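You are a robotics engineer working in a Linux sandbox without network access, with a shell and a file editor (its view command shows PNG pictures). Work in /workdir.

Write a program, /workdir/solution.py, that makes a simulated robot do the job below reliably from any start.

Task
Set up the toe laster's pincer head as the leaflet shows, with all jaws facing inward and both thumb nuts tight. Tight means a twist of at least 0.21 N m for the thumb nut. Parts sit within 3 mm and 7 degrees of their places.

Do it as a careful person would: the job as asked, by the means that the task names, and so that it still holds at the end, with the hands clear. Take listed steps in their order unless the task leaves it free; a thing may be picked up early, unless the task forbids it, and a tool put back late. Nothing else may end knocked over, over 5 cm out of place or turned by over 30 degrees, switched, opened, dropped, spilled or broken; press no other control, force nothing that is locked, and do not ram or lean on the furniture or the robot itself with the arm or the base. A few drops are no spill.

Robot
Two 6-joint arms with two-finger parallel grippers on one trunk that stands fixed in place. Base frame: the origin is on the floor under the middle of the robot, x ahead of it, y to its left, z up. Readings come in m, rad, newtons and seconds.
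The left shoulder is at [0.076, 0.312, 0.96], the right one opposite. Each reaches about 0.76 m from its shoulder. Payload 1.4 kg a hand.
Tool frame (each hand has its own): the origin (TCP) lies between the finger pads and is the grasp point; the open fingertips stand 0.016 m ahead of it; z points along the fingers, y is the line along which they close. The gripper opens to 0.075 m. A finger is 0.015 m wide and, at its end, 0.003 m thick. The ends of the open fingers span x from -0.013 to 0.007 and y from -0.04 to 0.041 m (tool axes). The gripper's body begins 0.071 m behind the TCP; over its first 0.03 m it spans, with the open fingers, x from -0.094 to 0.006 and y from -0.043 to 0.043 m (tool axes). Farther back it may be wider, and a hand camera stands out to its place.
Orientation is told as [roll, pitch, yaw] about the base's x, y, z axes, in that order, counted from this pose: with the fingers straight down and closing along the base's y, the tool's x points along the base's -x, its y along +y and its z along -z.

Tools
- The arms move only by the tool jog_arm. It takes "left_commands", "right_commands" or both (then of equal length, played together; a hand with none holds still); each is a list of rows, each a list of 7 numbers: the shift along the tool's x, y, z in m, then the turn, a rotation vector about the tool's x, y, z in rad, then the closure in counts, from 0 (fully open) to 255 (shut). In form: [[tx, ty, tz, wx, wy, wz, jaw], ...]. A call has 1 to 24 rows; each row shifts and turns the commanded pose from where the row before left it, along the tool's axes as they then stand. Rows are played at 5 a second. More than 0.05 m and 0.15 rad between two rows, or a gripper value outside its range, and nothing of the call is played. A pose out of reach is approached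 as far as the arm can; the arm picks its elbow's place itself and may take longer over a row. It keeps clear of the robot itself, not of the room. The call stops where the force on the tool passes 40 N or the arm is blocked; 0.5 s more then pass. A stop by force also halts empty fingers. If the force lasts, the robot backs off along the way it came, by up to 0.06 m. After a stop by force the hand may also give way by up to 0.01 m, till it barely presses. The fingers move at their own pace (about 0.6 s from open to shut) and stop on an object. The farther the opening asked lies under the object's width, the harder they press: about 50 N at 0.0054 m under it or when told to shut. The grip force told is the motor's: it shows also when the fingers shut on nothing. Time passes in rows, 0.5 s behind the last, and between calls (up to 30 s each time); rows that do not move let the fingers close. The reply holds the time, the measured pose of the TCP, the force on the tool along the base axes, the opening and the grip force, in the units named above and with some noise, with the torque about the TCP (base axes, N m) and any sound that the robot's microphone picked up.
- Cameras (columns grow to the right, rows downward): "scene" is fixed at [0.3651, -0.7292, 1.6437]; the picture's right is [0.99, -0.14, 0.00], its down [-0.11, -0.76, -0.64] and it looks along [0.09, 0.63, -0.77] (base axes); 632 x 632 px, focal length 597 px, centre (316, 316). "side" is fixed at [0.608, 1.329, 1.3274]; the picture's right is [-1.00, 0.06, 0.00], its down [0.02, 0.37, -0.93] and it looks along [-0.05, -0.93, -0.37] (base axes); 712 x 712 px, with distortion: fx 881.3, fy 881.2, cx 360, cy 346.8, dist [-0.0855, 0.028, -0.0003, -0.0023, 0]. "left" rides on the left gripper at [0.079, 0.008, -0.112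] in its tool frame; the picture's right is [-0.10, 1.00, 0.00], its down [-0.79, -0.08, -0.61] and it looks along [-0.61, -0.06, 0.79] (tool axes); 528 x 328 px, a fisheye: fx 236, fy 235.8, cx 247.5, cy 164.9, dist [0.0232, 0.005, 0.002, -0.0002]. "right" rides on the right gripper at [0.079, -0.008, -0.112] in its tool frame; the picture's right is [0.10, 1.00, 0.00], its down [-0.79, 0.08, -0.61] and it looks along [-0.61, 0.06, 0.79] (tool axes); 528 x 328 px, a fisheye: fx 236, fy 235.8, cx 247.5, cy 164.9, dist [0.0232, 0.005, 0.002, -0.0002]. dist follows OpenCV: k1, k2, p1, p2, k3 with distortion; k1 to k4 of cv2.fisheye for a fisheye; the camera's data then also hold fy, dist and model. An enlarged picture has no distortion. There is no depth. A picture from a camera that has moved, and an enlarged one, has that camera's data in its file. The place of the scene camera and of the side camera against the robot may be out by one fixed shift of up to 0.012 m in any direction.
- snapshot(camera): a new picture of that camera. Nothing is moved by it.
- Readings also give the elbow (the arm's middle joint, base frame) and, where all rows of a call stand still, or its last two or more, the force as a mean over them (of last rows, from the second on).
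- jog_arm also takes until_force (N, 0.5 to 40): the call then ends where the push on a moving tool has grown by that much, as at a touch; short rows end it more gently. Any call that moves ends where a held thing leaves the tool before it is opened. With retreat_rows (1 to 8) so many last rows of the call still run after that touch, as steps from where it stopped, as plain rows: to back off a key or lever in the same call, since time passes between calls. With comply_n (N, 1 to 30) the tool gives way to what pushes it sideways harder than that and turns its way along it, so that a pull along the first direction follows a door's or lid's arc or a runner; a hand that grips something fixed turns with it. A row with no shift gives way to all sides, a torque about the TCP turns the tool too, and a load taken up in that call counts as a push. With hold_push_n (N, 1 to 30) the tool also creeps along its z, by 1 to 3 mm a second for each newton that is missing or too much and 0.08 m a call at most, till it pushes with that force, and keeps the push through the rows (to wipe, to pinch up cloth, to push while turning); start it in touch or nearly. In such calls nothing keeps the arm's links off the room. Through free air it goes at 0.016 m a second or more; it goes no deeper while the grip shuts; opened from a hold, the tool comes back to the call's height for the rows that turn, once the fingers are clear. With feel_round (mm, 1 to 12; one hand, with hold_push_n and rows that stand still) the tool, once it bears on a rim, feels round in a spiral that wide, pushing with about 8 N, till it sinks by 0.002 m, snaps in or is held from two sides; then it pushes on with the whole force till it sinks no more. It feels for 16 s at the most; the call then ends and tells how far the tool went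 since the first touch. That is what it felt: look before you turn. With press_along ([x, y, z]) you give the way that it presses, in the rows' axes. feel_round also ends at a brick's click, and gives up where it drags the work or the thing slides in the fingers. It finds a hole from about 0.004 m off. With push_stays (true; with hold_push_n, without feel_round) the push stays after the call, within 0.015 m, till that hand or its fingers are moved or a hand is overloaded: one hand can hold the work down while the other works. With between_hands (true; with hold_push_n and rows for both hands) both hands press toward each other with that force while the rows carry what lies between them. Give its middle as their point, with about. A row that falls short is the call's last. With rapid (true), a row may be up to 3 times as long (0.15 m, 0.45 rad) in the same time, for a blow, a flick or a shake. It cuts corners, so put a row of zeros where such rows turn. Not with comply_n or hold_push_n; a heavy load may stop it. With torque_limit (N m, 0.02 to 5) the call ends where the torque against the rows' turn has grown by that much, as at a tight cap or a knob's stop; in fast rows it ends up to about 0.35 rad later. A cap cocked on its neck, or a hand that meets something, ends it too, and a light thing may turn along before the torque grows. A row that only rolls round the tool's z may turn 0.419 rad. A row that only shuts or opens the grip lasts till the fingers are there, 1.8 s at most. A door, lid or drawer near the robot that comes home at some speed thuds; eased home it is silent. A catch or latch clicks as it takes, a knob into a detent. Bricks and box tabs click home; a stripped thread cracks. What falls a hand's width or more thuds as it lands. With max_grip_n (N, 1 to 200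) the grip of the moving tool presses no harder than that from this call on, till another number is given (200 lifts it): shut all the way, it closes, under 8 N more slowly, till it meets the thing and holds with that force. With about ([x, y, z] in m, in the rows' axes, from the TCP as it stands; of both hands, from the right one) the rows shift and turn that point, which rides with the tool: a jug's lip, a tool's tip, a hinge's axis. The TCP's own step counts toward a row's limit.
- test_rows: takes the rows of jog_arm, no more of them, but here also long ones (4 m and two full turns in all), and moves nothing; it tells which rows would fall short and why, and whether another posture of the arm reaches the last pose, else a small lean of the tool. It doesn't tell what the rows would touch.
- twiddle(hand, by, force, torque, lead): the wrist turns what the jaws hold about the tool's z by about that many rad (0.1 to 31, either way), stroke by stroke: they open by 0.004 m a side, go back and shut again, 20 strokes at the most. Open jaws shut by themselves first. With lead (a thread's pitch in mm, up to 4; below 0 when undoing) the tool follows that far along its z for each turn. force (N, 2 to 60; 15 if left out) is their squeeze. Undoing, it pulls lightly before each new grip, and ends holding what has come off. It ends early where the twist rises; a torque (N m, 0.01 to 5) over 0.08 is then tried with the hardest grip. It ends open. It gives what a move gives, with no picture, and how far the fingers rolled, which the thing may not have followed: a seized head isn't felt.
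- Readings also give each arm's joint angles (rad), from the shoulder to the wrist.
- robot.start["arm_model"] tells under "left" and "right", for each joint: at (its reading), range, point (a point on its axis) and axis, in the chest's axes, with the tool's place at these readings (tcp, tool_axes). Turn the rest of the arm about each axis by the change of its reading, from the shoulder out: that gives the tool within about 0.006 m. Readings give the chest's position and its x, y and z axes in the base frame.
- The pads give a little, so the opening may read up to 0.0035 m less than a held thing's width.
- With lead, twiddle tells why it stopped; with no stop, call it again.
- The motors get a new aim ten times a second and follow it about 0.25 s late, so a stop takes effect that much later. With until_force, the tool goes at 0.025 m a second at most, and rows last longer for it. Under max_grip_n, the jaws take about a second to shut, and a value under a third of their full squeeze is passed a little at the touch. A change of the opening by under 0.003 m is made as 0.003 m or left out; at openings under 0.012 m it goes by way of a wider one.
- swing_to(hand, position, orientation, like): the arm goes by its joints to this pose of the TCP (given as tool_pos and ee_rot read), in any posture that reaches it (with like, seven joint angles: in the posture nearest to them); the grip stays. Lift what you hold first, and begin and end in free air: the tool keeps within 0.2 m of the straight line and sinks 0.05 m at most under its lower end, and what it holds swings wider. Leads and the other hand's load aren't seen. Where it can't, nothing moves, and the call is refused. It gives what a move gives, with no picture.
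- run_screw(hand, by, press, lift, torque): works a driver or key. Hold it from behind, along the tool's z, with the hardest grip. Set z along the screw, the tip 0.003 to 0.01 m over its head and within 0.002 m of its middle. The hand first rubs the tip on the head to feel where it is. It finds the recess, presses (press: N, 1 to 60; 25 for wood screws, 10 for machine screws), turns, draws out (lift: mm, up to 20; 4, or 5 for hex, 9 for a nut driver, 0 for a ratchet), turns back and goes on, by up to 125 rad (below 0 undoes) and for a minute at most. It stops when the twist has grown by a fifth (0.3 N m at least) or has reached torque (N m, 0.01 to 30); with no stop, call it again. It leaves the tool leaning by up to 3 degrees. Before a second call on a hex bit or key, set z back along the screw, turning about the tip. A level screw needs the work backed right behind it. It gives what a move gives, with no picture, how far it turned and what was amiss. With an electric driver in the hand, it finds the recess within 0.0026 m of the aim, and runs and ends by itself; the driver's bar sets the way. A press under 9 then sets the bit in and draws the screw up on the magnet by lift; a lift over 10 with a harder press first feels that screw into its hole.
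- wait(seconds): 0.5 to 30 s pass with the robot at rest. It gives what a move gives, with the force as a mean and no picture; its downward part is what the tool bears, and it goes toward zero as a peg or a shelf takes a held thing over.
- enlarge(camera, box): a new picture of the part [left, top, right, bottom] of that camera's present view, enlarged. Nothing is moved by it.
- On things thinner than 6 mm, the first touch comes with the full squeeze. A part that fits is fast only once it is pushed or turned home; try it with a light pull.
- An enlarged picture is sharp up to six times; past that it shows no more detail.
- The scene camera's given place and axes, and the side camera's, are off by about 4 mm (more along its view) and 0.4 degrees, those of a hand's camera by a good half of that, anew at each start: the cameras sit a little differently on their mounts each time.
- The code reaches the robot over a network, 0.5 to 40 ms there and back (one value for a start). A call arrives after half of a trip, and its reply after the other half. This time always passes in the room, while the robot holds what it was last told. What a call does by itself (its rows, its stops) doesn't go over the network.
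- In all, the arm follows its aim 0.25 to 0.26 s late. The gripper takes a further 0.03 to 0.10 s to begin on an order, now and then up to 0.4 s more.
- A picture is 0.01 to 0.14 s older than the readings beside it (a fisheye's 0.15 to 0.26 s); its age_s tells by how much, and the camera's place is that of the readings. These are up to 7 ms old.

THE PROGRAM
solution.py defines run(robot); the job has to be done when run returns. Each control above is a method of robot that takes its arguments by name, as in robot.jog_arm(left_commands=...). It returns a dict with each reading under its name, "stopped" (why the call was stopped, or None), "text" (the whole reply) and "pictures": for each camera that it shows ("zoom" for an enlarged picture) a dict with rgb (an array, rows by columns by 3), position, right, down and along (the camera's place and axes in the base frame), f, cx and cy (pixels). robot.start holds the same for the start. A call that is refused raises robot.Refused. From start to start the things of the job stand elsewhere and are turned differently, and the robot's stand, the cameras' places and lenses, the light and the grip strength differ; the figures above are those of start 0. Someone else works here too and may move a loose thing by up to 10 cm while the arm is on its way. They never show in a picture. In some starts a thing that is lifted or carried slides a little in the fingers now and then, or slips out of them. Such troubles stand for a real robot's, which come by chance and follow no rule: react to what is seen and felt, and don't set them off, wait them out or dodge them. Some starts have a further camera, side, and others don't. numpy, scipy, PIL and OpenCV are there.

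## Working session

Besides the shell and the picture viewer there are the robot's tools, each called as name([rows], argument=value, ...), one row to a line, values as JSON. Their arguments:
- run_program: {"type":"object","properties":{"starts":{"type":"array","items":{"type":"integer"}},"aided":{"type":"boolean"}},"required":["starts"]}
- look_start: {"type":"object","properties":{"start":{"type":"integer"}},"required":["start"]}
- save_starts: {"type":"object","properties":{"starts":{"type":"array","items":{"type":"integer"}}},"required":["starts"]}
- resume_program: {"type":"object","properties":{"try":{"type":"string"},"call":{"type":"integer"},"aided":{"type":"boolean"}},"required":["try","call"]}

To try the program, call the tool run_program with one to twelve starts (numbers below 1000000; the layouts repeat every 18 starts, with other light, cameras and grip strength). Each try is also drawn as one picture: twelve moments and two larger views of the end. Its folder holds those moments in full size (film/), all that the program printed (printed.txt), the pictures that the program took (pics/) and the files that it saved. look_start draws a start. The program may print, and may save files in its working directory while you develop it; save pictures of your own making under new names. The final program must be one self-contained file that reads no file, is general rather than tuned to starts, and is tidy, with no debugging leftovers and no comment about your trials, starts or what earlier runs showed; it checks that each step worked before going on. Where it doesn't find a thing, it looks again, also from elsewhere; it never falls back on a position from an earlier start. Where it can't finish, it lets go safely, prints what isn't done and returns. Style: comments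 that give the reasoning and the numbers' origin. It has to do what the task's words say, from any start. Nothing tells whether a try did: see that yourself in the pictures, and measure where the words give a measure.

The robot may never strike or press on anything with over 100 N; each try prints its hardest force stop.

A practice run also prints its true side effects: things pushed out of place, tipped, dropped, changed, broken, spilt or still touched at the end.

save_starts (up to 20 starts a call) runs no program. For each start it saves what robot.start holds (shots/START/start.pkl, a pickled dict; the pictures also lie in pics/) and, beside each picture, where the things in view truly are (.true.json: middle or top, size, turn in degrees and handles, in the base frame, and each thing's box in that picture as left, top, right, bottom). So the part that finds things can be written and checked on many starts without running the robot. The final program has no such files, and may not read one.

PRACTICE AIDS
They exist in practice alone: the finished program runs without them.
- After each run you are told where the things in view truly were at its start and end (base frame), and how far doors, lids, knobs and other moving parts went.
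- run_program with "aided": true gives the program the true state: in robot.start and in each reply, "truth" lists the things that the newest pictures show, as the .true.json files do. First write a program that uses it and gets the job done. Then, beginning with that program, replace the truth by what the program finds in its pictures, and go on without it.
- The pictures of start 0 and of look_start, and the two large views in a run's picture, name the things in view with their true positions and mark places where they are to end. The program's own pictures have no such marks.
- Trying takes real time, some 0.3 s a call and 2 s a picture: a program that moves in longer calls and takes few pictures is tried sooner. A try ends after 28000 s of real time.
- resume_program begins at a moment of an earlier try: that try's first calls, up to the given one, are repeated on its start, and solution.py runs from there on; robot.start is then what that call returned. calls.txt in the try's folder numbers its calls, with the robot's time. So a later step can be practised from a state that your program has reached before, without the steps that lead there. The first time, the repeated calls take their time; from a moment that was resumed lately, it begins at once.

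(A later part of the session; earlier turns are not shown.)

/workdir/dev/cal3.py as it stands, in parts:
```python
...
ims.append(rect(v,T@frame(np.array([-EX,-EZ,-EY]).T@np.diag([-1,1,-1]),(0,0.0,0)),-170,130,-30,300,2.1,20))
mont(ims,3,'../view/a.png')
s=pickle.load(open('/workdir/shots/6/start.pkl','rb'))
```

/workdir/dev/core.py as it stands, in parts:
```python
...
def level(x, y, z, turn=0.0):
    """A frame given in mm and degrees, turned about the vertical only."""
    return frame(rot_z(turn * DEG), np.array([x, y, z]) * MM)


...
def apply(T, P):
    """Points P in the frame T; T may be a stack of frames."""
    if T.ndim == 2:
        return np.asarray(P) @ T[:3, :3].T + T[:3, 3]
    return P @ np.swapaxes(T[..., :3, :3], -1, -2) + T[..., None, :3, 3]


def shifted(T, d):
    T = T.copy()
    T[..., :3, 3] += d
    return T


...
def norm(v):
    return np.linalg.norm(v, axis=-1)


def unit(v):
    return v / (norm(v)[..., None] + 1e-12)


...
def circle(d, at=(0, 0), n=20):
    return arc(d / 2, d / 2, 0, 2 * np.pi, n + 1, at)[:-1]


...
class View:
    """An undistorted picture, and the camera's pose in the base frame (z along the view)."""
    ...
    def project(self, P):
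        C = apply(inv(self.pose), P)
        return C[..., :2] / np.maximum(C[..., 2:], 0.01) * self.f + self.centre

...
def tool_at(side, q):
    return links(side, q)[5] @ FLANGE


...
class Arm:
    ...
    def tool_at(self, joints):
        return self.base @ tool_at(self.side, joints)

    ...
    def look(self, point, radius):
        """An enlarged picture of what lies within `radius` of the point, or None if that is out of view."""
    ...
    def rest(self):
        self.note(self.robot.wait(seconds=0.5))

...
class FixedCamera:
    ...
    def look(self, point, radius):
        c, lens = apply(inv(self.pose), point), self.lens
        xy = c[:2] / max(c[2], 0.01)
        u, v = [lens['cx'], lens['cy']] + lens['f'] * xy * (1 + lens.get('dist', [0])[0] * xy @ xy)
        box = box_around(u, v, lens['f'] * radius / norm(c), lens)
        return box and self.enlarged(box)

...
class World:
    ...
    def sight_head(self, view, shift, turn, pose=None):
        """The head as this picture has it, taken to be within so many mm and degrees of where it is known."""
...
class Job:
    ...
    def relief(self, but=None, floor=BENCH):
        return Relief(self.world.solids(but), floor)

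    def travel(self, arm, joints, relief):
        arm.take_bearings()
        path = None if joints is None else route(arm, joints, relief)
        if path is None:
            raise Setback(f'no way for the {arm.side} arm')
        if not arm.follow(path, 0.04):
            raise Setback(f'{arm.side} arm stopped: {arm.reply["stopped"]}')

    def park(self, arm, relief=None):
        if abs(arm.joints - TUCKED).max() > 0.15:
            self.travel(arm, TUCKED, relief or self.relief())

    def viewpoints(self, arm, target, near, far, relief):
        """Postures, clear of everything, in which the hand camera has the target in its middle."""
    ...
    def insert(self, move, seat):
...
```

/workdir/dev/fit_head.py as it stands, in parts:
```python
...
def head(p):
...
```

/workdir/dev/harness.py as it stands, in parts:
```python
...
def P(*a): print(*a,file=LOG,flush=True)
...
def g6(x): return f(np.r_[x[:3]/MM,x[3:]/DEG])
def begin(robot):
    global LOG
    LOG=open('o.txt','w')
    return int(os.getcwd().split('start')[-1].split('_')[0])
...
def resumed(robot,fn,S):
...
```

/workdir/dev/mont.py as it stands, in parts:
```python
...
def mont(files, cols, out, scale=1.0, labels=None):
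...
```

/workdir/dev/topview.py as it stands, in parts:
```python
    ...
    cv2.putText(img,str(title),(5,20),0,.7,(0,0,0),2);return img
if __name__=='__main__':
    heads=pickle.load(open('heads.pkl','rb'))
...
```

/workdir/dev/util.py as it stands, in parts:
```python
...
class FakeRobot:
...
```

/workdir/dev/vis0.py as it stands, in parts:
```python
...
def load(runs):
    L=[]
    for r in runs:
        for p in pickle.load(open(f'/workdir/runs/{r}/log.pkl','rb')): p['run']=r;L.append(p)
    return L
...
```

View /workdir/view/a.jpg

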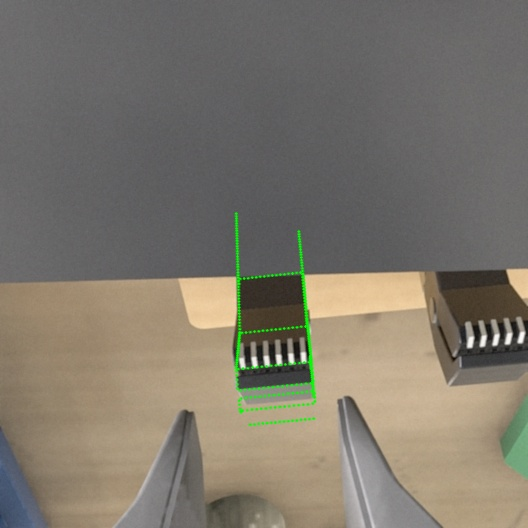

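```bash
cat > /workdir/solution.py <<'E'
import sys
sys.path.insert(0,'/workdir/dev')
from harness import *
def run(robot):
    S=begin(robot);job=resumed(robot,'/workdir/runs/014_start5/s3.pkl',5);w=job.world;out=[]
    arm=job.arms[1];rel=job.relief();target=apply(w.head.pose,(0.04,0.01,0.06))
    for arm in job.arms[::-1]:
        ch=np.vstack([job.viewpoints(arm,target,0.14,0.2,rel) for _ in range(4)])
        cam=(arm.tool_at(ch)@arm.mount)[:,:3,3];k=[0]
        for _ in range(11 if arm.side=='right' else 6): k.append(norm(cam[:,None]-cam[k]).min(1).argmax())
        while k:
            j=k.pop(norm(ch[k]-arm.joints).argmin())
            try: job.travel(arm,ch[j],rel)
            except Setback as e: P(e);continue
            arm.rest();v=arm.look(apply(w.head.pose,(0.01,0,0.04)),0.12);fit=w.sight_head(v,4,0.6);P(fit.match,g6(gap(fit.pose,w.head.pose)))
            pose=inv(fit.pose)@v.pose
            for t in w.things:
                if t.seated:
                    z=arm.look(apply(t.pose,(0,0,0.05)),0.035)
                    if z: out.append((t.kind.name,inv(w.head.pose)@t.pose,pose,z.rgb,z.f,z.centre,[(s,inv(v.pose)@T) for s,T in []],arm.width,inv(v.pose)@arm.tool,fit.match))
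        job.park(arm,rel)
    pickle.dump(out,open('mv.pkl','wb'))
E
```

```text
(no output)
```

resume_program(try="014_start5", call=137, aided=true)

```text
start 5: the program crashed; ended at 171 s after 0 calls; force stops 0; side effects: none; picture: runs/016_start5/film.png
truly, at the start (base frame, m): toe pincer middle [0.309, -0.224, 0.777], turned -58.0 degrees; corner pincer middle [0.465, 0.298, 0.777], turned 146.0 degrees; corner pincer middle [0.36, -0.437, 0.777], turned 40.0 degrees; side pincer middle [0.221, 0.323, 0.783], turned -85.0 degrees; side pincer middle [0.27, -0.263, 0.783], turned -89.0 degrees; side pincer middle [0.23, 0.232, 0.783], turned -85.0 degrees; side pincer middle [0.234, 0.186, 0.783], turned -85.0 degrees; insole pad middle [0.428, 0.17, 0.75], turned 79.0 degrees; last guide middle [0.232, -0.483, 0.759], turned 79.0 degrees; wiper plate middle [0.365, 0.365, 0.745], turned 173.0 degrees; wiper plate middle [0.506, -0.315, 0.745], turned 96.0 degrees; thumb nut middle [0.443, 0.232, 0.748], turned -90.0 degrees; thumb nut middle [0.201, -0.33, 0.748], turned 71.0 degrees; pincer holder middle [0.232, 0.255, 0.75], turned -85.0 degrees; pincer holder middle [0.276, -0.318, 0.75], turned -89.0 degrees; leaflet middle [0.66, 0.028, 0.873], turned -93.0 degrees
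truly, at the end (base frame, m): toe pincer middle [0.448, -0.05, 0.789], turned -90.0 degrees; corner pincer middle [0.432, -0.085, 0.789], turned -138.0 degrees; corner pincer middle [0.432, -0.016, 0.789], turned -43.0 degrees; side pincer middle [0.221, 0.323, 0.783], turned -85.0 degrees; side pincer middle [0.395, 0.003, 0.789], turned -14.0 degrees; side pincer middle [0.23, 0.232, 0.783], turned -85.0 degrees; side pincer middle [0.234, 0.186, 0.783], turned -85.0 degrees; insole pad middle [0.428, 0.17, 0.75], turned 79.0 degrees; last guide middle [0.232, -0.483, 0.759], turned 79.0 degrees; wiper plate middle [0.365, 0.365, 0.745], turned 173.0 degrees; wiper plate middle [0.506, -0.315, 0.745], turned 96.0 degrees; thumb nut middle [0.443, 0.232, 0.748], turned -90.0 degrees; thumb nut middle [0.201, -0.33, 0.748], turned 71.0 degrees; leaflet middle [0.66, 0.028, 0.873], turned -93.0 degrees; pincer holder middle [0.232, 0.255, 0.75], turned -85.0 degrees; pincer holder middle [0.275, -0.319, 0.75], turned -88.0 degrees
Traceback (most recent call last):
  File "solution.py", line 10, in run
    for _ in range(11 if arm.side=='right' else 6): k.append(norm(cam[:,None]-cam[k]).min(1).argmax())
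                                                                              ~~~^^^
IndexError: index 0 is out of bounds for axis 0 with size 0
```

```bash
cd /workdir; sed -i 's/target,0.14,0.2,rel/target,0.19,0.26,rel/' solution.py; cd dev; python3 - <<'E'
from harness import *
job=resumed(FakeRobot(5),'/workdir/runs/014_start5/s3.pkl',5);rel=job.relief()
for arm in job.arms: print(len(job.viewpoints(arm,apply(job.world.head.pose,(0.04,0.01,0.06)),0.19,0.26,rel)))
E
```

```text
69
87
```

resume_program(try="014_start5", call=137)

```text
start 5: the program ran to its end; ended at 278 s after 141 calls; force stops 0; side effects: none; picture: runs/017_start5/film.png
truly, at the start (base frame, m): toe pincer middle [0.309, -0.224, 0.777], turned -58.0 degrees; corner pincer middle [0.465, 0.298, 0.777], turned 146.0 degrees; corner pincer middle [0.36, -0.437, 0.777], turned 40.0 degrees; side pincer middle [0.221, 0.323, 0.783], turned -85.0 degrees; side pincer middle [0.27, -0.263, 0.783], turned -89.0 degrees; side pincer middle [0.23, 0.232, 0.783], turned -85.0 degrees; side pincer middle [0.234, 0.186, 0.783], turned -85.0 degrees; insole pad middle [0.428, 0.17, 0.75], turned 79.0 degrees; last guide middle [0.232, -0.483, 0.759], turned 79.0 degrees; wiper plate middle [0.365, 0.365, 0.745], turned 173.0 degrees; wiper plate middle [0.506, -0.315, 0.745], turned 96.0 degrees; thumb nut middle [0.443, 0.232, 0.748], turned -90.0 degrees; thumb nut middle [0.201, -0.33, 0.748], turned 71.0 degrees; pincer holder middle [0.232, 0.255, 0.75], turned -85.0 degrees; pincer holder middle [0.276, -0.318, 0.75], turned -89.0 degrees; leaflet middle [0.66, 0.028, 0.873], turned -93.0 degrees
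truly, at the end (base frame, m): toe pincer middle [0.448, -0.05, 0.789], turned -90.0 degrees; corner pincer middle [0.432, -0.085, 0.789], turned -138.0 degrees; corner pincer middle [0.432, -0.016, 0.789], turned -43.0 degrees; side pincer middle [0.221, 0.323, 0.783], turned -85.0 degrees; side pincer middle [0.395, 0.003, 0.789], turned -14.0 degrees; side pincer middle [0.23, 0.232, 0.783], turned -85.0 degrees; side pincer middle [0.234, 0.186, 0.783], turned -85.0 degrees; insole pad middle [0.428, 0.17, 0.75], turned 79.0 degrees; last guide middle [0.232, -0.483, 0.759], turned 79.0 degrees; wiper plate middle [0.365, 0.365, 0.745], turned 173.0 degrees; wiper plate middle [0.506, -0.315, 0.745], turned 96.0 degrees; thumb nut middle [0.443, 0.232, 0.748], turned -90.0 degrees; thumb nut middle [0.201, -0.33, 0.748], turned 71.0 degrees; pincer holder middle [0.275, -0.319, 0.75], turned -88.0 degrees; pincer holder middle [0.232, 0.255, 0.75], turned -85.0 degrees
```

```bash
cd /workdir/dev; cat ../runs/017_start5/o.txt | cut -c1-4 | tr '\n' ' '; cat > mv.py <<'E'
from harness import *
def load_mv(fn):
    out=[]
    for name,T,pose,rgb,f_,c,_,wd,tool,m in pickle.load(open(fn,'rb')):
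        v=View(dict(rgb=rgb,f=f_,cx=c[0]+.5,cy=c[1]+.5),pose);Tt=pose@tool
        v.hand=[(FINGERS[s],shifted(Tt,s*wd/2*Tt[:3,1])) for s in (1,-1)]+[(PALM,Tt)]
        if m>0.6: out.append((name,T,v))
    return out
def rectify(v,T,x0,x1,y0,y1,k,grid=5):
    X,Y=np.meshgrid(np.arange(x0,x1,1/k),np.arange(y1,y0,-1/k));uv=v.project(apply(T,np.stack([X,Y,0*X],-1)*MM)).astype(np.float32)
    im=cv2.remap((255*(v.rgb[...,::-1]/255.)**.6).astype(np.uint8),uv[...,0],uv[...,1],cv2.INTER_CUBIC)
    for x in range(int(np.ceil(x0/grid))*grid,x1,grid):
        cv2.putText(im,str(x),(int((x-x0)*k)-6,10),0,.35,(0,255,255),1)
        for y in range(int(np.ceil(y0/grid))*grid,y1,grid): cv2.circle(im,(int((x-x0)*k),int((y1-y)*k)),1,(0,255,255),-1)
    for y in range(int(np.ceil(y0/grid))*grid,y1,grid): cv2.putText(im,str(y),(0,int((y1-y)*k)+4),0,.35,(0,255,255),1)
    return im
if __name__=='__main__':
    D=load_mv('../runs/017_start5/mv.pkl');L=[]
    for name,T,v in D:
        e=unit(apply(inv(T),v.pose[:3,3])-[0,0,.06]);L.append((-abs(e[1]),np.sign(e[1]),name,T,v))
    L.sort(key=lambda r:r[0]);W={'toe pincer':13,'corner pincer':10,'side pincer':8}
    mont([rectify(v,T@level(0,s*W[n],0)@SIDEWAYS,-14,24,24,80,11) for _,s,n,T,v in L[:4]],4,'../view/a.png');print([r[:3] for r in L[:4]])
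E
python3 mv.py
```

```text
0.86 0.80 0.80 0.83 0.83 0.88 0.88 0.87 0.86 0.87 0.83 0.35 0.80 0.84 0.81 0.88 0.89 0.84 0.86 [(np.float64(-0.8943621249096388), np.float64(-1.0), 'corner pincer'), (np.float64(-0.889850145774311), np.float64(-1.0), 'side pincer'), (np.float64(-0.8692005421081018), np.float64(1.0), 'toe pincer'), (np.float64(-0.853103762156402), np.float64(-1.0), 'side pincer')]
```

View /workdir/view/a.png

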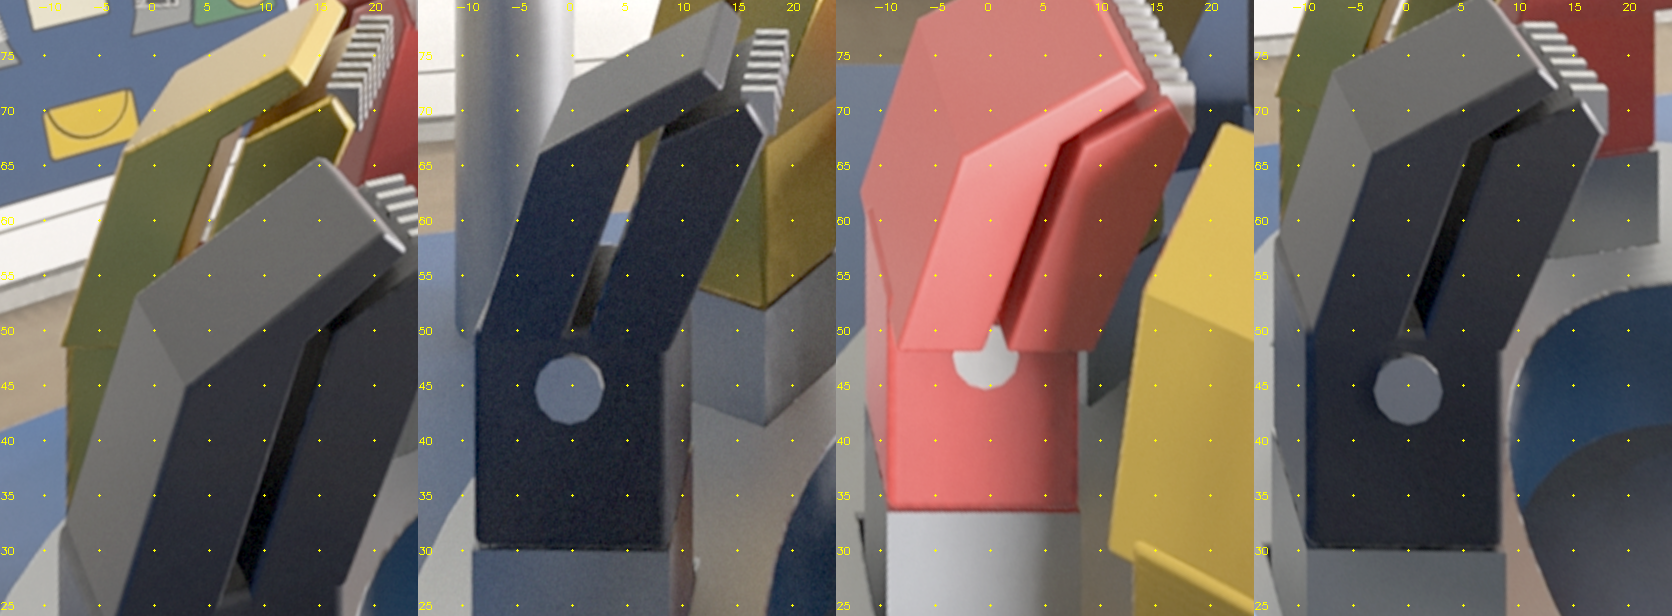

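```bash
cd /workdir; ls; wc -l src/*.py dev/*.py; cat src/a_geom.py src/b_models.py
```

```text
dev
pics
runs
shots
solution.py
src
start0
view
   261 src/a_geom.py
   100 src/b_models.py
   200 src/c_vision.py
   358 src/d_arm.py
   124 src/e_kit.py
   189 src/f_plan.py
   128 src/g_world.py
   175 src/h_job.py
     7 dev/build.py
    25 dev/cal1.py
    49 dev/cal2.py
    24 dev/cal3.py
  1535 dev/core.py
    30 dev/fit_head.py
    24 dev/fit_head2.py
    55 dev/fit_parts.py
   202 dev/geom_old.py
    18 dev/gtest.py
    20 dev/gtest2.py
    34 dev/gtest3.py
   107 dev/harness.py
    58 dev/lib0.py
    14 dev/mont.py
    22 dev/mv.py
    26 dev/plan_test.py
    27 dev/rect.py
    12 dev/showlog.py
    14 dev/topview.py
    12 dev/truth.py
    45 dev/util.py
   105 dev/vis0.py
  4000 total
"""Sets up the toe laster's pincer head in the leaflet's order.

Every part is known by its shape. The cameras find it by laying that shape over their pictures; the
head, which is bolted down, doubles as the gauge that shows how far the arms' readings are out. A
planner picks the arm and the grip, with a stop on the bench where no one grip serves both ends.
"""
import numpy as np
import cv2
from numpy.lib.stride_tricks import sliding_window_view
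from scipy.spatial import ConvexHull
from scipy.spatial.transform import Rotation

MM = 0.001
DEG = np.pi / 180
EX, EY, EZ = np.eye(3)
BENCH = 0.74    # height of the bench top over the floor


# ================================================================ frames

def rot(vector):
    return Rotation.from_rotvec(vector).as_matrix()


def rot_z(a):
    c, s = np.cos(a), np.sin(a)
    return np.array([[c, -s, 0], [s, c, 0], [0, 0, 1]])


def frame(R=None, p=(0, 0, 0)):
    T = np.eye(4)
    if R is not None:
        T[:3, :3] = R
    T[:3, 3] = p
    return T


def level(x, y, z, turn=0.0):
    """A frame given in mm and degrees, turned about the vertical only."""
    return frame(rot_z(turn * DEG), np.array([x, y, z]) * MM)


def inv(T):
    return frame(T[:3, :3].T, -T[:3, :3].T @ T[:3, 3])


def apply(T, P):
    """Points P in the frame T; T may be a stack of frames."""
    if T.ndim == 2:
        return np.asarray(P) @ T[:3, :3].T + T[:3, 3]
    return P @ np.swapaxes(T[..., :3, :3], -1, -2) + T[..., None, :3, 3]


def shifted(T, d):
    T = T.copy()
    T[..., :3, 3] += d
    return T


def nudged(T, x, about=None):
    """T turned by x[3:] about a point (its origin if none) and shifted by x[:3], in the parent's axes."""
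    about = T[:3, 3] if about is None else about
    R = rot(x[3:6])
    return frame(R, about + x[:3] - R @ about) @ T


def gap(A, B, point=(0, 0, 0)):
    """The nudge that takes B to A, told for a point that rides with them."""
    return np.r_[apply(A, point) - apply(B, point), Rotation.from_matrix(A[:3, :3] @ B[:3, :3].T).as_rotvec()]


def norm(v):
    return np.linalg.norm(v, axis=-1)


def unit(v):
    return v / (norm(v)[..., None] + 1e-12)


def heading(T):
    return np.arctan2(T[1, 0] - T[0, 1], T[0, 0] + T[1, 1])


def swing_onto(a, b):
    """The least rotation that takes the direction a to b."""
    a, b = unit(np.asarray(a, float)), unit(np.asarray(b, float))
    axis = np.cross(a, b)
    if norm(axis) < 1e-6:
        axis = np.cross(a, EY if abs(a[1]) < 0.9 else EX) * 1e-6
    return rot(unit(axis) * np.arccos(np.clip(a @ b, -1, 1)))


# ================================================================ solids

def box_ring(w, d, at=(0, 0), turn=0.0, corner=0.0):
    """Outline of a w by d rectangle, with rounded corners if asked."""
    pts = []
    for k, (sx, sy) in enumerate([(1, 1), (-1, 1), (-1, -1), (1, -1)]):
        for a in (np.linspace(0, 1, 6) + k) * np.pi / 2 if corner else [0]:
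            pts.append([sx * (w / 2 - corner) + corner * np.cos(a), sy * (d / 2 - corner) + corner * np.sin(a)])
    return np.array(pts) @ rot_z(turn * DEG)[:2, :2].T + at


def span(x0, x1, y0, y1):
    return box_ring(abs(x1 - x0), abs(y1 - y0), ((x0 + x1) / 2, (y0 + y1) / 2))


def arc(a, b, start, end, n, at=(0, 0)):
    t = np.linspace(start, end, n)
    return np.c_[a * np.cos(t), b * np.sin(t)] + at


def circle(d, at=(0, 0), n=20):
    return arc(d / 2, d / 2, 0, 2 * np.pi, n + 1, at)[:-1]


def strung(A, B, step):
    """Evenly spaced points on the lines from A to B, and the line of each."""
    count = np.maximum(1, np.round(norm(B - A) / step).astype(int))
    line = np.repeat(np.arange(len(A)), count)
    part = (np.arange(len(line)) - np.repeat(np.cumsum(count) - count, count) + 0.5) / count[line]
    return A[line] + part[:, None] * (B - A)[line], line


class Prism:
    """An outline (mm) with holes, drawn out along z from z0 to z1 and then set in place by pose.

    taper: the upper end's outline, where it differs (convex outlines only). fillet: radius of
    rounded edges. hide: the edges that are not to be looked for ('b'ottom, 't'op, 's'ide).
    painted: it has the colour by which its thing is known."""

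    def __init__(self, outline, z0, z1, painted=True, holes=(), pose=None, taper=None, fillet=0.0, hide=''):
        def oriented(ring, sign):
            ring = np.asarray(ring, float) * MM
            area = np.sum(ring[:, 0] * np.roll(ring[:, 1], -1) - ring[:, 1] * np.roll(ring[:, 0], -1))
            return ring if area * sign > 0 else ring[::-1]
        self.low = [oriented(outline, 1)] + [oriented(h, -1) for h in holes]
        self.high = self.low if taper is None else [oriented(taper, 1)]
        self.z0, self.z1, self.painted = z0 * MM, z1 * MM, painted
        self.pose = np.eye(4) if pose is None else pose
        self.back = inv(self.pose)
        self.fillet, self.hide = fillet * MM, hide
        self.a = np.vstack(self.low)
        self.b = np.vstack([np.roll(r, -1, 0) for r in self.low])
        ends = np.vstack([self.lifted(self.low[0], self.z0), self.lifted(self.high[0], self.z1)])
        self.lo, self.hi = ends.min(0), ends.max(0)
        self.corners = apply(self.pose, ends)
        self.convex = cv2.isContourConvex((self.low[0] / MM).astype(np.float32))
        self.planes = None if taper is None else np.unique(ConvexHull(ends).equations.round(7), axis=0)

    @staticmethod
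    def lifted(ring, z):
        return np.c_[ring, np.full(len(ring), z)]

    def edges(self):
        """Rows of: both ends, the normals of the two faces that meet there, the fillet, painted."""
        rows = [np.zeros((0, 14))]
        for low, high in zip(self.low, self.high):
            A, B = self.lifted(low, self.z0), self.lifted(high, self.z1)
            A2, B2 = np.roll(A, -1, 0), np.roll(B, -1, 0)
            wall = unit(np.cross(unit(A2 - A), B - A))
            up = np.tile(EZ, (len(A), 1))
            for tag, row in (('b', [A, A2, wall, -up]), ('t', [B, B2, wall, up]),
                             ('s', [A, B, wall, np.roll(wall, 1, 0)])):
                if tag not in self.hide:
                    rows.append(np.c_[apply(self.pose, row[0]), apply(self.pose, row[1]),
                                      row[2] @ self.pose[:3, :3].T, row[3] @ self.pose[:3, :3].T,
                                      np.full(len(A), 0 if tag == 'b' else self.fillet),
                                      np.full(len(A), self.painted)])
        return np.vstack(rows)

    def skin(self, step):
        """Points all over the surface, about `step` apart; holes count as filled."""
        pts = []
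        for t in np.linspace(0, 1, int(np.ceil((self.z1 - self.z0) / step)) + 1):
            ring = self.lifted(self.low[0] + t * (self.high[0] - self.low[0]), self.z0 + t * (self.z1 - self.z0))
            pts += [strung(ring, np.roll(ring, -1, 0), step)[0]] + ([ring] if len(ring) < 8 else [])
            if t in (0, 1):
                grid = np.mgrid[self.lo[0] + step / 2:self.hi[0]:step, self.lo[1] + step / 2:self.hi[1]:step]
                grid = grid.reshape(2, -1).T
                pts.append(self.lifted(grid[inside(grid, ring[:, :2], np.roll(ring[:, :2], -1, 0))], ring[0, 2]))
        return apply(self.pose, np.vstack(pts))

    def blocks(self, P, eye):
        """For each point: does this prism lie between it and the eye?"""
        P = apply(self.back, P)
        V = apply(self.back, eye) - P + 1e-12
        if self.planes is not None:
            rate = V @ self.planes[:, :3].T + 1e-15
            t = -(P @ self.planes[:, :3].T + self.planes[:, 3]) / rate
            return np.where(rate < 0, t, 0).max(1).clip(0) < np.where(rate > 0, t, 1).min(1).clip(None, 1)
        t0, t1 = (self.lo - P) / V, (self.hi - P) / V
        ta, tb = np.minimum(t0, t1).max(1).clip(0), np.maximum(t0, t1).min(1).clip(None, 1)
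        hit = ta < tb
        k = np.flatnonzero(hit)
        if len(k):
            q0, q1 = P[k, :2] + ta[k, None] * V[k, :2], P[k, :2] + tb[k, None] * V[k, :2]
            d, e = q1 - q0, self.b - self.a
            wx, wy = self.a[:, 0] - q0[:, :1], self.a[:, 1] - q0[:, 1:]
            det = d[:, :1] * e[:, 1] - d[:, 1:] * e[:, 0] + 1e-18
            t, u = (wx * e[:, 1] - wy * e[:, 0]) / det, (wx * d[:, 1:] - wy * d[:, :1]) / det
            hit[k] = ((t > 0) & (t < 1) & (u >= 0) & (u <= 1)).any(1) | inside((q0 + q1) / 2, self.a, self.b)
        return hit


def inside(Q, a, b):
    """Which of the points Q lie within the outline whose sides run from a to b."""
    x, y = Q[:, :1], Q[:, 1:2]
    crossed = (a[:, 1] > y) != (b[:, 1] > y)
    at = a[:, 0] + (y - a[:, 1]) * (b[:, 0] - a[:, 0]) / (b[:, 1] - a[:, 1] + 1e-15)
    return (crossed & (x < at)).sum(1) % 2 == 1


class Solid:
    """A union of prisms, with points strung along its edges every `step` mm."""

    def __init__(self, prisms, step=1.5):
        self.prisms = prisms
        rows = np.vstack([p.edges() for p in prisms])
        self.P, line = strung(rows[:, :3], rows[:, 3:6], step * MM)
        rows = rows[line]
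        self.along = unit(rows[:, 3:6] - rows[:, :3])
        self.n1, self.n2, self.fillet, self.painted = rows[:, 6:9], rows[:, 9:12], rows[:, 12], rows[:, 13] > 0
        # Faces that meet at under 25 degrees are a curved wall: they show an edge only in outline.
        self.sharp = ((self.n1 * self.n2).sum(1) < np.cos(25 * DEG)) & (self.fillet == 0)
        self.corners = np.vstack([p.corners for p in prisms])
        self.middle = (self.corners.min(0) + self.corners.max(0)) / 2
        self.radius = norm(self.corners - self.middle).max()
        self.skins = {}

    def skin(self, step):
        if step not in self.skins:
            self.skins[step] = np.vstack([p.skin(step * MM) for p in self.prisms])
        return self.skins[step]

    def blocks(self, P, eye):
        hit = np.zeros(len(P), bool)
        ray = unit(P - eye)
        k = np.flatnonzero(norm(np.cross(ray, self.middle - eye)) < self.radius)
        for prism in self.prisms:
            if len(k):
                hit[k] = prism.blocks(P[k], eye)
                k = k[~hit[k]]
        return hit

    def seen_from(self, eye, every=1):
        """The edge points that show from there: indices, places, and the way out of the solid across
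        the line of sight (zero for a crease that has the solid on both sides)."""
        k = np.arange(0, len(self.P), every)
        V = unit(eye - self.P[k])
        f1, f2 = (self.n1[k] * V).sum(1) > 0, (self.n2[k] * V).sum(1) > 0
        shows = (f1 != f2) | (f1 & f2 & self.sharp[k])
        k, V, outline = k[shows], V[shows], (f1 != f2)[shows]
        both = self.n1[k] + self.n2[k]
        shows = ~self.blocks(self.P[k] + 0.25 * MM * unit(both) + 0.3 * MM * V, eye)
        k, V, outline, both = k[shows], V[shows], outline[shows], both[shows]
        # On a rounded edge the outline lies where the line of sight grazes the rounding.
        out = unit(np.cross(self.along[k], V))
        out *= np.sign((out * both).sum(1))[:, None]
        centre = both / (1 + (self.n1[k] * self.n2[k]).sum(1))[:, None].clip(0.2)
        return k, self.P[k] + self.fillet[k, None] * (out - centre), out * outline[:, None]


# ================================================================ the kit
# All sizes are in mm and were measured on enlarged pictures of the parts, taken from all sides.
# The head's frame: origin under the middle of its base plate, x toward the toe.

SIDEWAYS = frame(np.array([EX, EZ, -EY]).T)     # for outlines drawn in the x-z plane
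SOCKETS = [(68, 0, 0)] + [(x, s * y, s * turn) for x, y, turn in
                          [(50.1, 37.8, 47.2), (11.4, 57.3, 77.2), (-31.3, 58.1, 100.5)] for s in (1, -1)]


def peg(outline, tip, z0, z1, chamfer, hide=''):
    return [Prism(outline, z0, z1 - chamfer, False, hide=hide),
            Prism(outline, z1 - chamfer, z1, False, taper=tip, hide='bs')]


def head_solid():
    outer, inner = np.arccos(-40 / 98), np.arccos(-40 / 63)
    horseshoe = np.vstack([arc(98, 78, -outer, outer, 41, (-12, 0)), arc(63, 43, inner, -inner, 41, (-12, 0))])
    prisms = [Prism(box_ring(250, 270, corner=15), 0, 12, fillet=1, hide='b'),
              Prism(horseshoe, 12, 30, False, [box_ring(18.6, 16.6, (x, y), a) for x, y, a in SOCKETS], hide='bs')]
    for x, top in ((-4, 50), (-95, 40)):
        prisms += [Prism(circle(25, (x, 0)), 12, top, False, hide='b')]
        prisms += peg(box_ring(12, 12, (x, 0)), box_ring(8.6, 8.6, (x, 0)), top, top + 12.6, 1.7)
    for s in (1, -1):
        prisms += [Prism(circle(16, (98.8, 62 * s)), 12, 88, False, hide='b'),
                   Prism(span(-56, 30, 99 * s, 125 * s), 12, 88, fillet=3, hide='b')]
        for x, top in ((-38, 107), (14, 101)):
            prisms += peg(circle(8.2, (x, 112 * s)), circle(5.2, (x, 112 * s)), 88, top, 1.5, 'bt')
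        prisms += [Prism(circle(9.4, (x, 120 * s), 12), 12, 15, False, hide='bs') for x in (110, -110)]
    return Solid(prisms, 2)


def pincer_solid(width):
    """Origin under the foot of the steel shank, jaws toward x."""
    front = [(9, 48), (18, 67.4), (15.8, 71.4), (8, 66.8), (1.2, 48)]
    rear = [(-1, 48), (6.2, 67.3), (14.1, 72.2), (12.2, 74), (-3, 66), (-9, 48)]
    return Solid([Prism(box_ring(14, 12), 0, 2, False, taper=box_ring(18, 16), hide='ts'),
                  Prism(box_ring(18, 16), 2, 29.6, False), Prism(box_ring(17.6, 16), 29.6, 48, hide='bt'),
                  Prism(front, -width / 2, width / 2, pose=SIDEWAYS),
                  Prism(rear, -width / 2, width / 2, pose=SIDEWAYS)], 1)


def pad_solid():
    """The round tip toward x."""
    return Solid([Prism(np.vstack([arc(40, 24, -np.pi / 2, np.pi / 2, 17, (-4, 0)), [(-36, 23), (-36, -23)]]), 0, 20)])


def guide_solid():
    """The hollow opens toward x."""
    ring, half = box_ring(28, 54, corner=3), np.arccos(3.45 / 24.2)
    top = np.vstack([[(14, 25.5), (11, 27)], ring[6:18], [(11, -27), (14, -25.5)],
                     arc(24.2, 24.2, np.pi + half, np.pi - half, 17, (17.45, 0))])
    return Solid([Prism(ring, 0, 20, hide='t'), Prism(top, 20, 38, hide='b'),
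                  Prism(span(13.9, 14, -22, 22), 19, 20, hide='bs')])


def plate_solid():
    """Origin under the stud's hole, x toward the pin's hole. Turned over, it fits the right side."""
    hollow = arc(100, 80, np.arcsin(12 / 80), np.arccos(-44 / 100), 25, (26, -112))
    outline = np.vstack([[(-18, 16), (88, 16), (154, -37), (154, -100)], hollow])
    return Solid([Prism(outline, 0, 10, holes=[circle(8.6), circle(8.6, (52, 0))])], 2.5)


def nut_solid():
    return Solid([Prism(circle(29.6, n=28), 5, 16, holes=[circle(8.8)]), Prism(circle(18), 0, 5, hide='t')], 1)


def holder_solid(places):
    return Solid([Prism(box_ring(60, 190, corner=5), 0, 20, holes=[box_ring(18.6, 16.6, (0, y)) for y in places])], 2.5)


def leaflet_solid():
    """The leaning board with its foot, as one wedge; origin under the middle of its lower edge."""
    return Solid([Prism([(0, 0), (193, 0), (153, 265)], -210, 210, pose=SIDEWAYS)], 6)


# ================================================================ the hand
# Tool frame; read off pictures of the gripper taken square-on against a millimetre grid.

# Sections through one finger: z, its -x edge, its +x edge, its thickness.
FINGER = [(16, -6.5, 6.5, 3), (0, -18, 6.5, 5.5), (-20, -34, 6.5, 10), (-37, -53, 6.5, 17), (-48, -71, 7, 21),
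          (-57, -96, 7, 24), (-73, -96, 7, 24)]


def finger_solid(s):
    """The finger on the side s of y, as it lies when the hand is shut."""
    return Solid([Prism(span(a1, b1, 0, s * t1), z1, z0, taper=span(a0, b0, 0, s * t0), hide='bt' if z0 < 16 else 'b')
                  for (z0, a0, b0, t0), (z1, a1, b1, t1) in zip(FINGER, FINGER[1:])], 0.6)


FINGERS = {s: finger_solid(s) for s in (1, -1)}
PALM = Solid([Prism(span(-96, 7, -42, 42), -93, -57), Prism(circle(59, (-44, 0), 12), -200, -93)])
HAND_CAMERA = Solid([Prism(span(72, 103, -20, 20), -139, -108), Prism(span(-15, 72, -13, 13), -131, -120)])
# The wrist motor stands out forward from the link that carries the roll joint.
WRIST = Solid([Prism(span(30, 100, -34, 34), -34, 45), Prism(span(-35, 35, -38, 38), 0, 105)])
FOREARM = Solid([Prism([(-45, -40), (45, -40), (280, 20), (280, 100), (20, 100)], -45, 45, pose=SIDEWAYS)])
UPPER_ARM = Solid([Prism(span(-50, 50, -55, 55), -45, 305)])
# Base frame: the plate that carries both arms, and their two feet.
TRUNK = Solid([Prism(span(-83, 156, -420, 420), 790, 856)] + [Prism(circle(120, (60, y)), 856, 1000) for y in (300, -300)])
```

```bash
cd /workdir; cat src/c_vision.py
```

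```text
# ================================================================ pictures

class View:
    """An undistorted picture, and the camera's pose in the base frame (z along the view)."""

    def __init__(self, picture, pose=None):
        self.rgb = picture['rgb']
        self.f = picture['f']
        self.centre = np.array([picture['cx'], picture['cy']]) - 0.5    # pixel 0 spans 0 to 1
        self.size = np.array(self.rgb.shape[1::-1])
        self.pose = told_pose(picture) if pose is None else pose
        self.soft = cv2.GaussianBlur(self.rgb.astype(np.float32), (0, 0), 0.9)
        self.maps = {}

    def project(self, P):
        C = apply(inv(self.pose), P)
        return C[..., :2] / np.maximum(C[..., 2:], 0.01) * self.f + self.centre

    def within(self, uv, margin=5):
        return (uv > margin).all(-1) & (uv < self.size - 1 - margin).all(-1)

    def scale(self, p):
        """Pixels to the metre at that point."""
        return self.f / max((p - self.pose[:3, 3]) @ self.pose[:3, 2], 0.03)

    def rays(self, uv):
        xy = (np.asarray(uv) - self.centre) / self.f
        return unit(np.concatenate([xy, np.ones(xy.shape[:-1] + (1,))], -1)) @ self.pose[:3, :3].T

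    def on_level(self, uv, z):
        d = self.rays(uv)
        return self.pose[:3, 3] + d * (z - self.pose[2, 3]) / np.minimum(d[..., 2:], -0.05)

    def edge_points(self, solid, T, screens=(), every=1):
        """The solid's edge points that show in this picture, past the screening (solid, pose) pairs:
        their places on the solid, their pixels, the edge's normal there, and whether it is the outline
        of a painted face (the normal then points outward)."""
        eye = self.pose[:3, 3]
        k, P, out = solid.seen_from(apply(inv(T), eye), every)
        W = apply(T, P)
        uv = self.project(W)
        along = self.project(apply(T, P + 0.1 * MM * solid.along[k])) - uv
        # An edge that points at the camera has no direction in the picture.
        ok = self.within(uv) & (norm(along) > 0.025 * MM * self.scale(apply(T, solid.middle)))
        for other, pose in screens:
            back, j = inv(pose), np.flatnonzero(ok)
            ok[j] = ~other.blocks(apply(back, W[j] + 0.5 * MM * unit(eye - W[j])), apply(back, eye))
        n = unit(along)[:, ::-1] * [-1, 1]
        outward = ((self.project(apply(T, P + 0.1 * MM * out)) - uv) * n).sum(1)
        n[outward < 0] *= -1
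        return P[ok], uv[ok], n[ok], (solid.painted[k] & (outward != 0))[ok]

    def steps_across(self, uv, n, reach):
        """Along each normal, +-reach pixels: how much each pixel looks like an edge, and the edge's place."""
        s = np.arange(-reach - 1, reach + 2, dtype=np.float32)
        line = uv[:, None] + s[:, None] * n[:, None]
        rows = 0
        for aside in (-2, 0, 2):
            X = (line + aside * (n[:, None, ::-1] * [-1, 1])).astype(np.float32)
            rows = rows + cv2.remap(self.soft, X[..., 0], X[..., 1], cv2.INTER_LINEAR, None, cv2.BORDER_REPLICATE) / 3
        rise = (rows[:, 2:] - rows[:, :-2]) / 2
        g = norm(rise)
        a, b, c = g[:, :-2], g[:, 1:-1], g[:, 2:]
        peak = (b > a) & (b >= c)
        place = s[2:-2] + np.where(peak, 0.5 * (a - c) / (a - 2 * b + c - 1e-9), 0)
        # Contrast is told against the brightness, so that it holds in any light; 3 % a pixel is half an edge.
        contrast = peak * norm(rise / (rows[:, 1:-1] + 25))[:, 1:-1]
        leading = contrast / (contrast.max(1, keepdims=True) + 1e-9)
        return contrast ** 2 / (contrast ** 2 + 0.03 ** 2) * (0.5 + 0.5 * leading), place

    def silhouette(self, solid, T, painted_only=False):
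        mask = np.zeros(self.size[::-1], np.uint8)
        for prism in solid.prisms:
            if prism.painted or not painted_only:
                uv = np.round(self.project(apply(T, prism.corners)).clip(-5000, 5000)).astype(np.int32)
                if prism.convex:
                    cv2.fillConvexPoly(mask, cv2.convexHull(uv), 1)
                    continue
                low, high = np.split(uv, 2)
                for face in [low, high, *np.stack([low, high, np.roll(high, 1, 0), np.roll(low, 1, 0)], 1)]:
                    cv2.fillPoly(mask, [face], 1)
        return mask > 0

    def edge_maps(self, shrink):
        """Eight shrunken pictures of how much each pixel looks like an edge, one for each direction."""
        if shrink not in self.maps:
            small = cv2.resize(np.log(self.soft + 25), None, fx=1 / shrink, fy=1 / shrink, interpolation=cv2.INTER_AREA)
            gx, gy = cv2.Sobel(small, cv2.CV_32F, 1, 0) / 8, cv2.Sobel(small, cv2.CV_32F, 0, 1) / 8
            g = np.array([norm(gx * np.cos(a) + gy * np.sin(a)) for a in np.arange(8) * np.pi / 8], np.float32)
            g = np.maximum(g - np.roll(g, 4, 0), 0) ** 2
            self.maps[shrink] = np.array([cv2.GaussianBlur(e, (0, 0), 0.8) for e in g / (g + 0.05 ** 2)])
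        return self.maps[shrink]


def told_pose(picture):
    u, _, v = np.linalg.svd(np.array([picture['right'], picture['down'], picture['along']]).T)
    return frame(u @ v, picture['position'])


def box_around(u, v, half, lens):
    """The box to enlarge, or None if its middle is not in the picture."""
    h, w = lens['rgb'].shape[:2]
    half = max(half, 28)    # more than some six times enlarged, a picture shows no more
    if 0 < u < w and 0 < v < h:
        return [int(max(u - half, 0)), int(max(v - half, 0)), int(min(u + half, w)), int(min(v + half, h))]
    return None


class Fit:
    """A pose found in pictures. match: the share of the shape's edges that the pictures bear out.
    weight: the information that they gave on (shift, turn) about the solid's middle, in base axes."""

    def __init__(self, pose, match=0.0, points=0, weight=None):
        self.pose, self.match, self.points, self.weight = pose, match, points, weight
        self.score = self.fill = 0.0


def leeway(shift, turn, axes=np.eye(3), lever=np.zeros(3)):
    """The information in 'within so many mm along, and degrees about, these axes', where the turn is
    about a point that lies at `lever` from the solid's middle."""
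    J = np.block([[axes.T, axes.T @ np.cross(lever, np.eye(3))], [np.zeros((3, 3)), axes.T]])
    return J.T / np.r_[np.multiply(shift, MM * np.ones(3)), np.multiply(turn, DEG * np.ones(3))] ** 2 @ J


def refine(views, solid, T, prior, screens=(), reach=2.0, anchor=None):
    """Draws the pose T onto the edges in the pictures, from up to `reach` mm away. The prior holds it
    to the anchor (T itself if none)."""
    anchor = T if anchor is None else anchor
    fit = Fit(T)
    for share in (1, 0.6, 0.3, 0):
        found = []
        for view in views:
            P, uv, n, _ = view.edge_points(solid, T, screens)
            if len(P):
                px = int(np.clip(share * reach * MM * view.scale(apply(T, solid.middle)), 4, 30))
                found.append((view, P, uv, n, px, *view.steps_across(uv, n, px)))
        if sum(len(f[1]) for f in found) < 12:
            return Fit(T)
        for narrow in (2, 2.5, 3, 4):
            middle = apply(T, solid.middle)
            H, b, match = np.zeros((6, 6)), np.zeros(6), []
            for view, P, uv, n, px, strength, place in found:
                W = apply(T, P)
                now = ((view.project(W) - uv) * n).sum(1)
                sigma = max(px / narrow, 1.2)
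                vote = strength * np.exp(-0.5 * ((place - now[:, None]) / sigma) ** 2)
                best = np.arange(len(P)), vote.argmax(1)
                w = vote[best] / (vote.sum(1) + 0.15) * strength[best]
                C = apply(inv(view.pose), W)
                g = (np.c_[n, -(n * C[:, :2] / C[:, 2:]).sum(1)] * view.f / C[:, 2:]) @ view.pose[:3, :3].T
                J = np.c_[g, np.cross(W - middle, g)]
                # Points along one edge err together: about eight of them count as one measurement.
                Jw = J.T * w / sigma ** 2 / 8
                H += Jw @ J
                b += Jw @ (place[best] - now)
                match.append(vote[best])
            T = nudged(T, np.linalg.solve(H + prior, b + prior @ gap(anchor, T, solid.middle)), middle)
        match = np.concatenate(match)
        fit = Fit(T, match.mean(), len(match), H)
    return fit


def search(view, solid, poses, reach, paint=None, screens=(), keep=4, on_level=True):
    """Slides each pose over the picture by up to `reach` mm, and gives the best few where they fit best.
    paint: a picture of how much each pixel has the solid's colour."""
    scale = view.scale(apply(poses[0], solid.middle))
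    shrink = int(np.clip(round(max(solid.radius, reach * MM) * scale / 40), 1, 6))
    r = int(reach * MM * scale / shrink) + 1
    maps = view.edge_maps(shrink)
    if paint is not None:
        # The outline of a painted face also counts where the colour ends in its direction.
        small = cv2.GaussianBlur(cv2.resize(paint, maps.shape[:0:-1], interpolation=cv2.INTER_AREA), (0, 0), 1)
        gx, gy = cv2.Sobel(small, cv2.CV_32F, 1, 0) / 3, cv2.Sobel(small, cv2.CV_32F, 0, 1) / 3
        ends = [-gx * np.cos(a) - gy * np.sin(a) for a in np.arange(16) * np.pi / 8]
        maps = np.concatenate([maps, 0.5 * np.tile(maps, (2, 1, 1)) + np.array(ends, np.float32)])
    windows = sliding_window_view(np.pad(maps, ((0, 0), (r + 1, r + 1), (r + 1, r + 1)), constant_values=0.1),
                                  (2 * r + 1, 2 * r + 1), (1, 2))
    ranked = []
    for T in poses:
        _, uv, n, painted = view.edge_points(solid, T, screens, max(1, len(solid.P) // 400))
        if len(uv) < 10:
            continue
        way = np.round(np.arctan2(n[:, 1], n[:, 0]) * 8 / np.pi).astype(int)
        layer = np.where(painted & (paint is not None), 8 + way % 16, way % 8)
        x, y = np.round((uv + 0.5) / shrink - 0.5).astype(int).T + 1
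        # The few extra points in the count keep a shape of which little shows from winning by luck.
        score = windows[layer, y, x].sum(0) / (len(x) + 10)
        dy, dx = np.unravel_index(score.argmax(), score.shape)
        middle = apply(T, solid.middle)
        to = view.project(middle) + shrink * np.array([dx - r, dy - r])
        if on_level:
            T = shifted(T, view.on_level(to, middle[2]) - middle)
        else:
            eye = view.pose[:3, 3]
            turn = swing_onto(middle - eye, view.rays(to))
            T = frame(turn, eye - turn @ eye) @ T
        ranked.append((score.max(), T))
    return [T for _, T in sorted(ranked, key=lambda e: -e[0])[:keep]]
```

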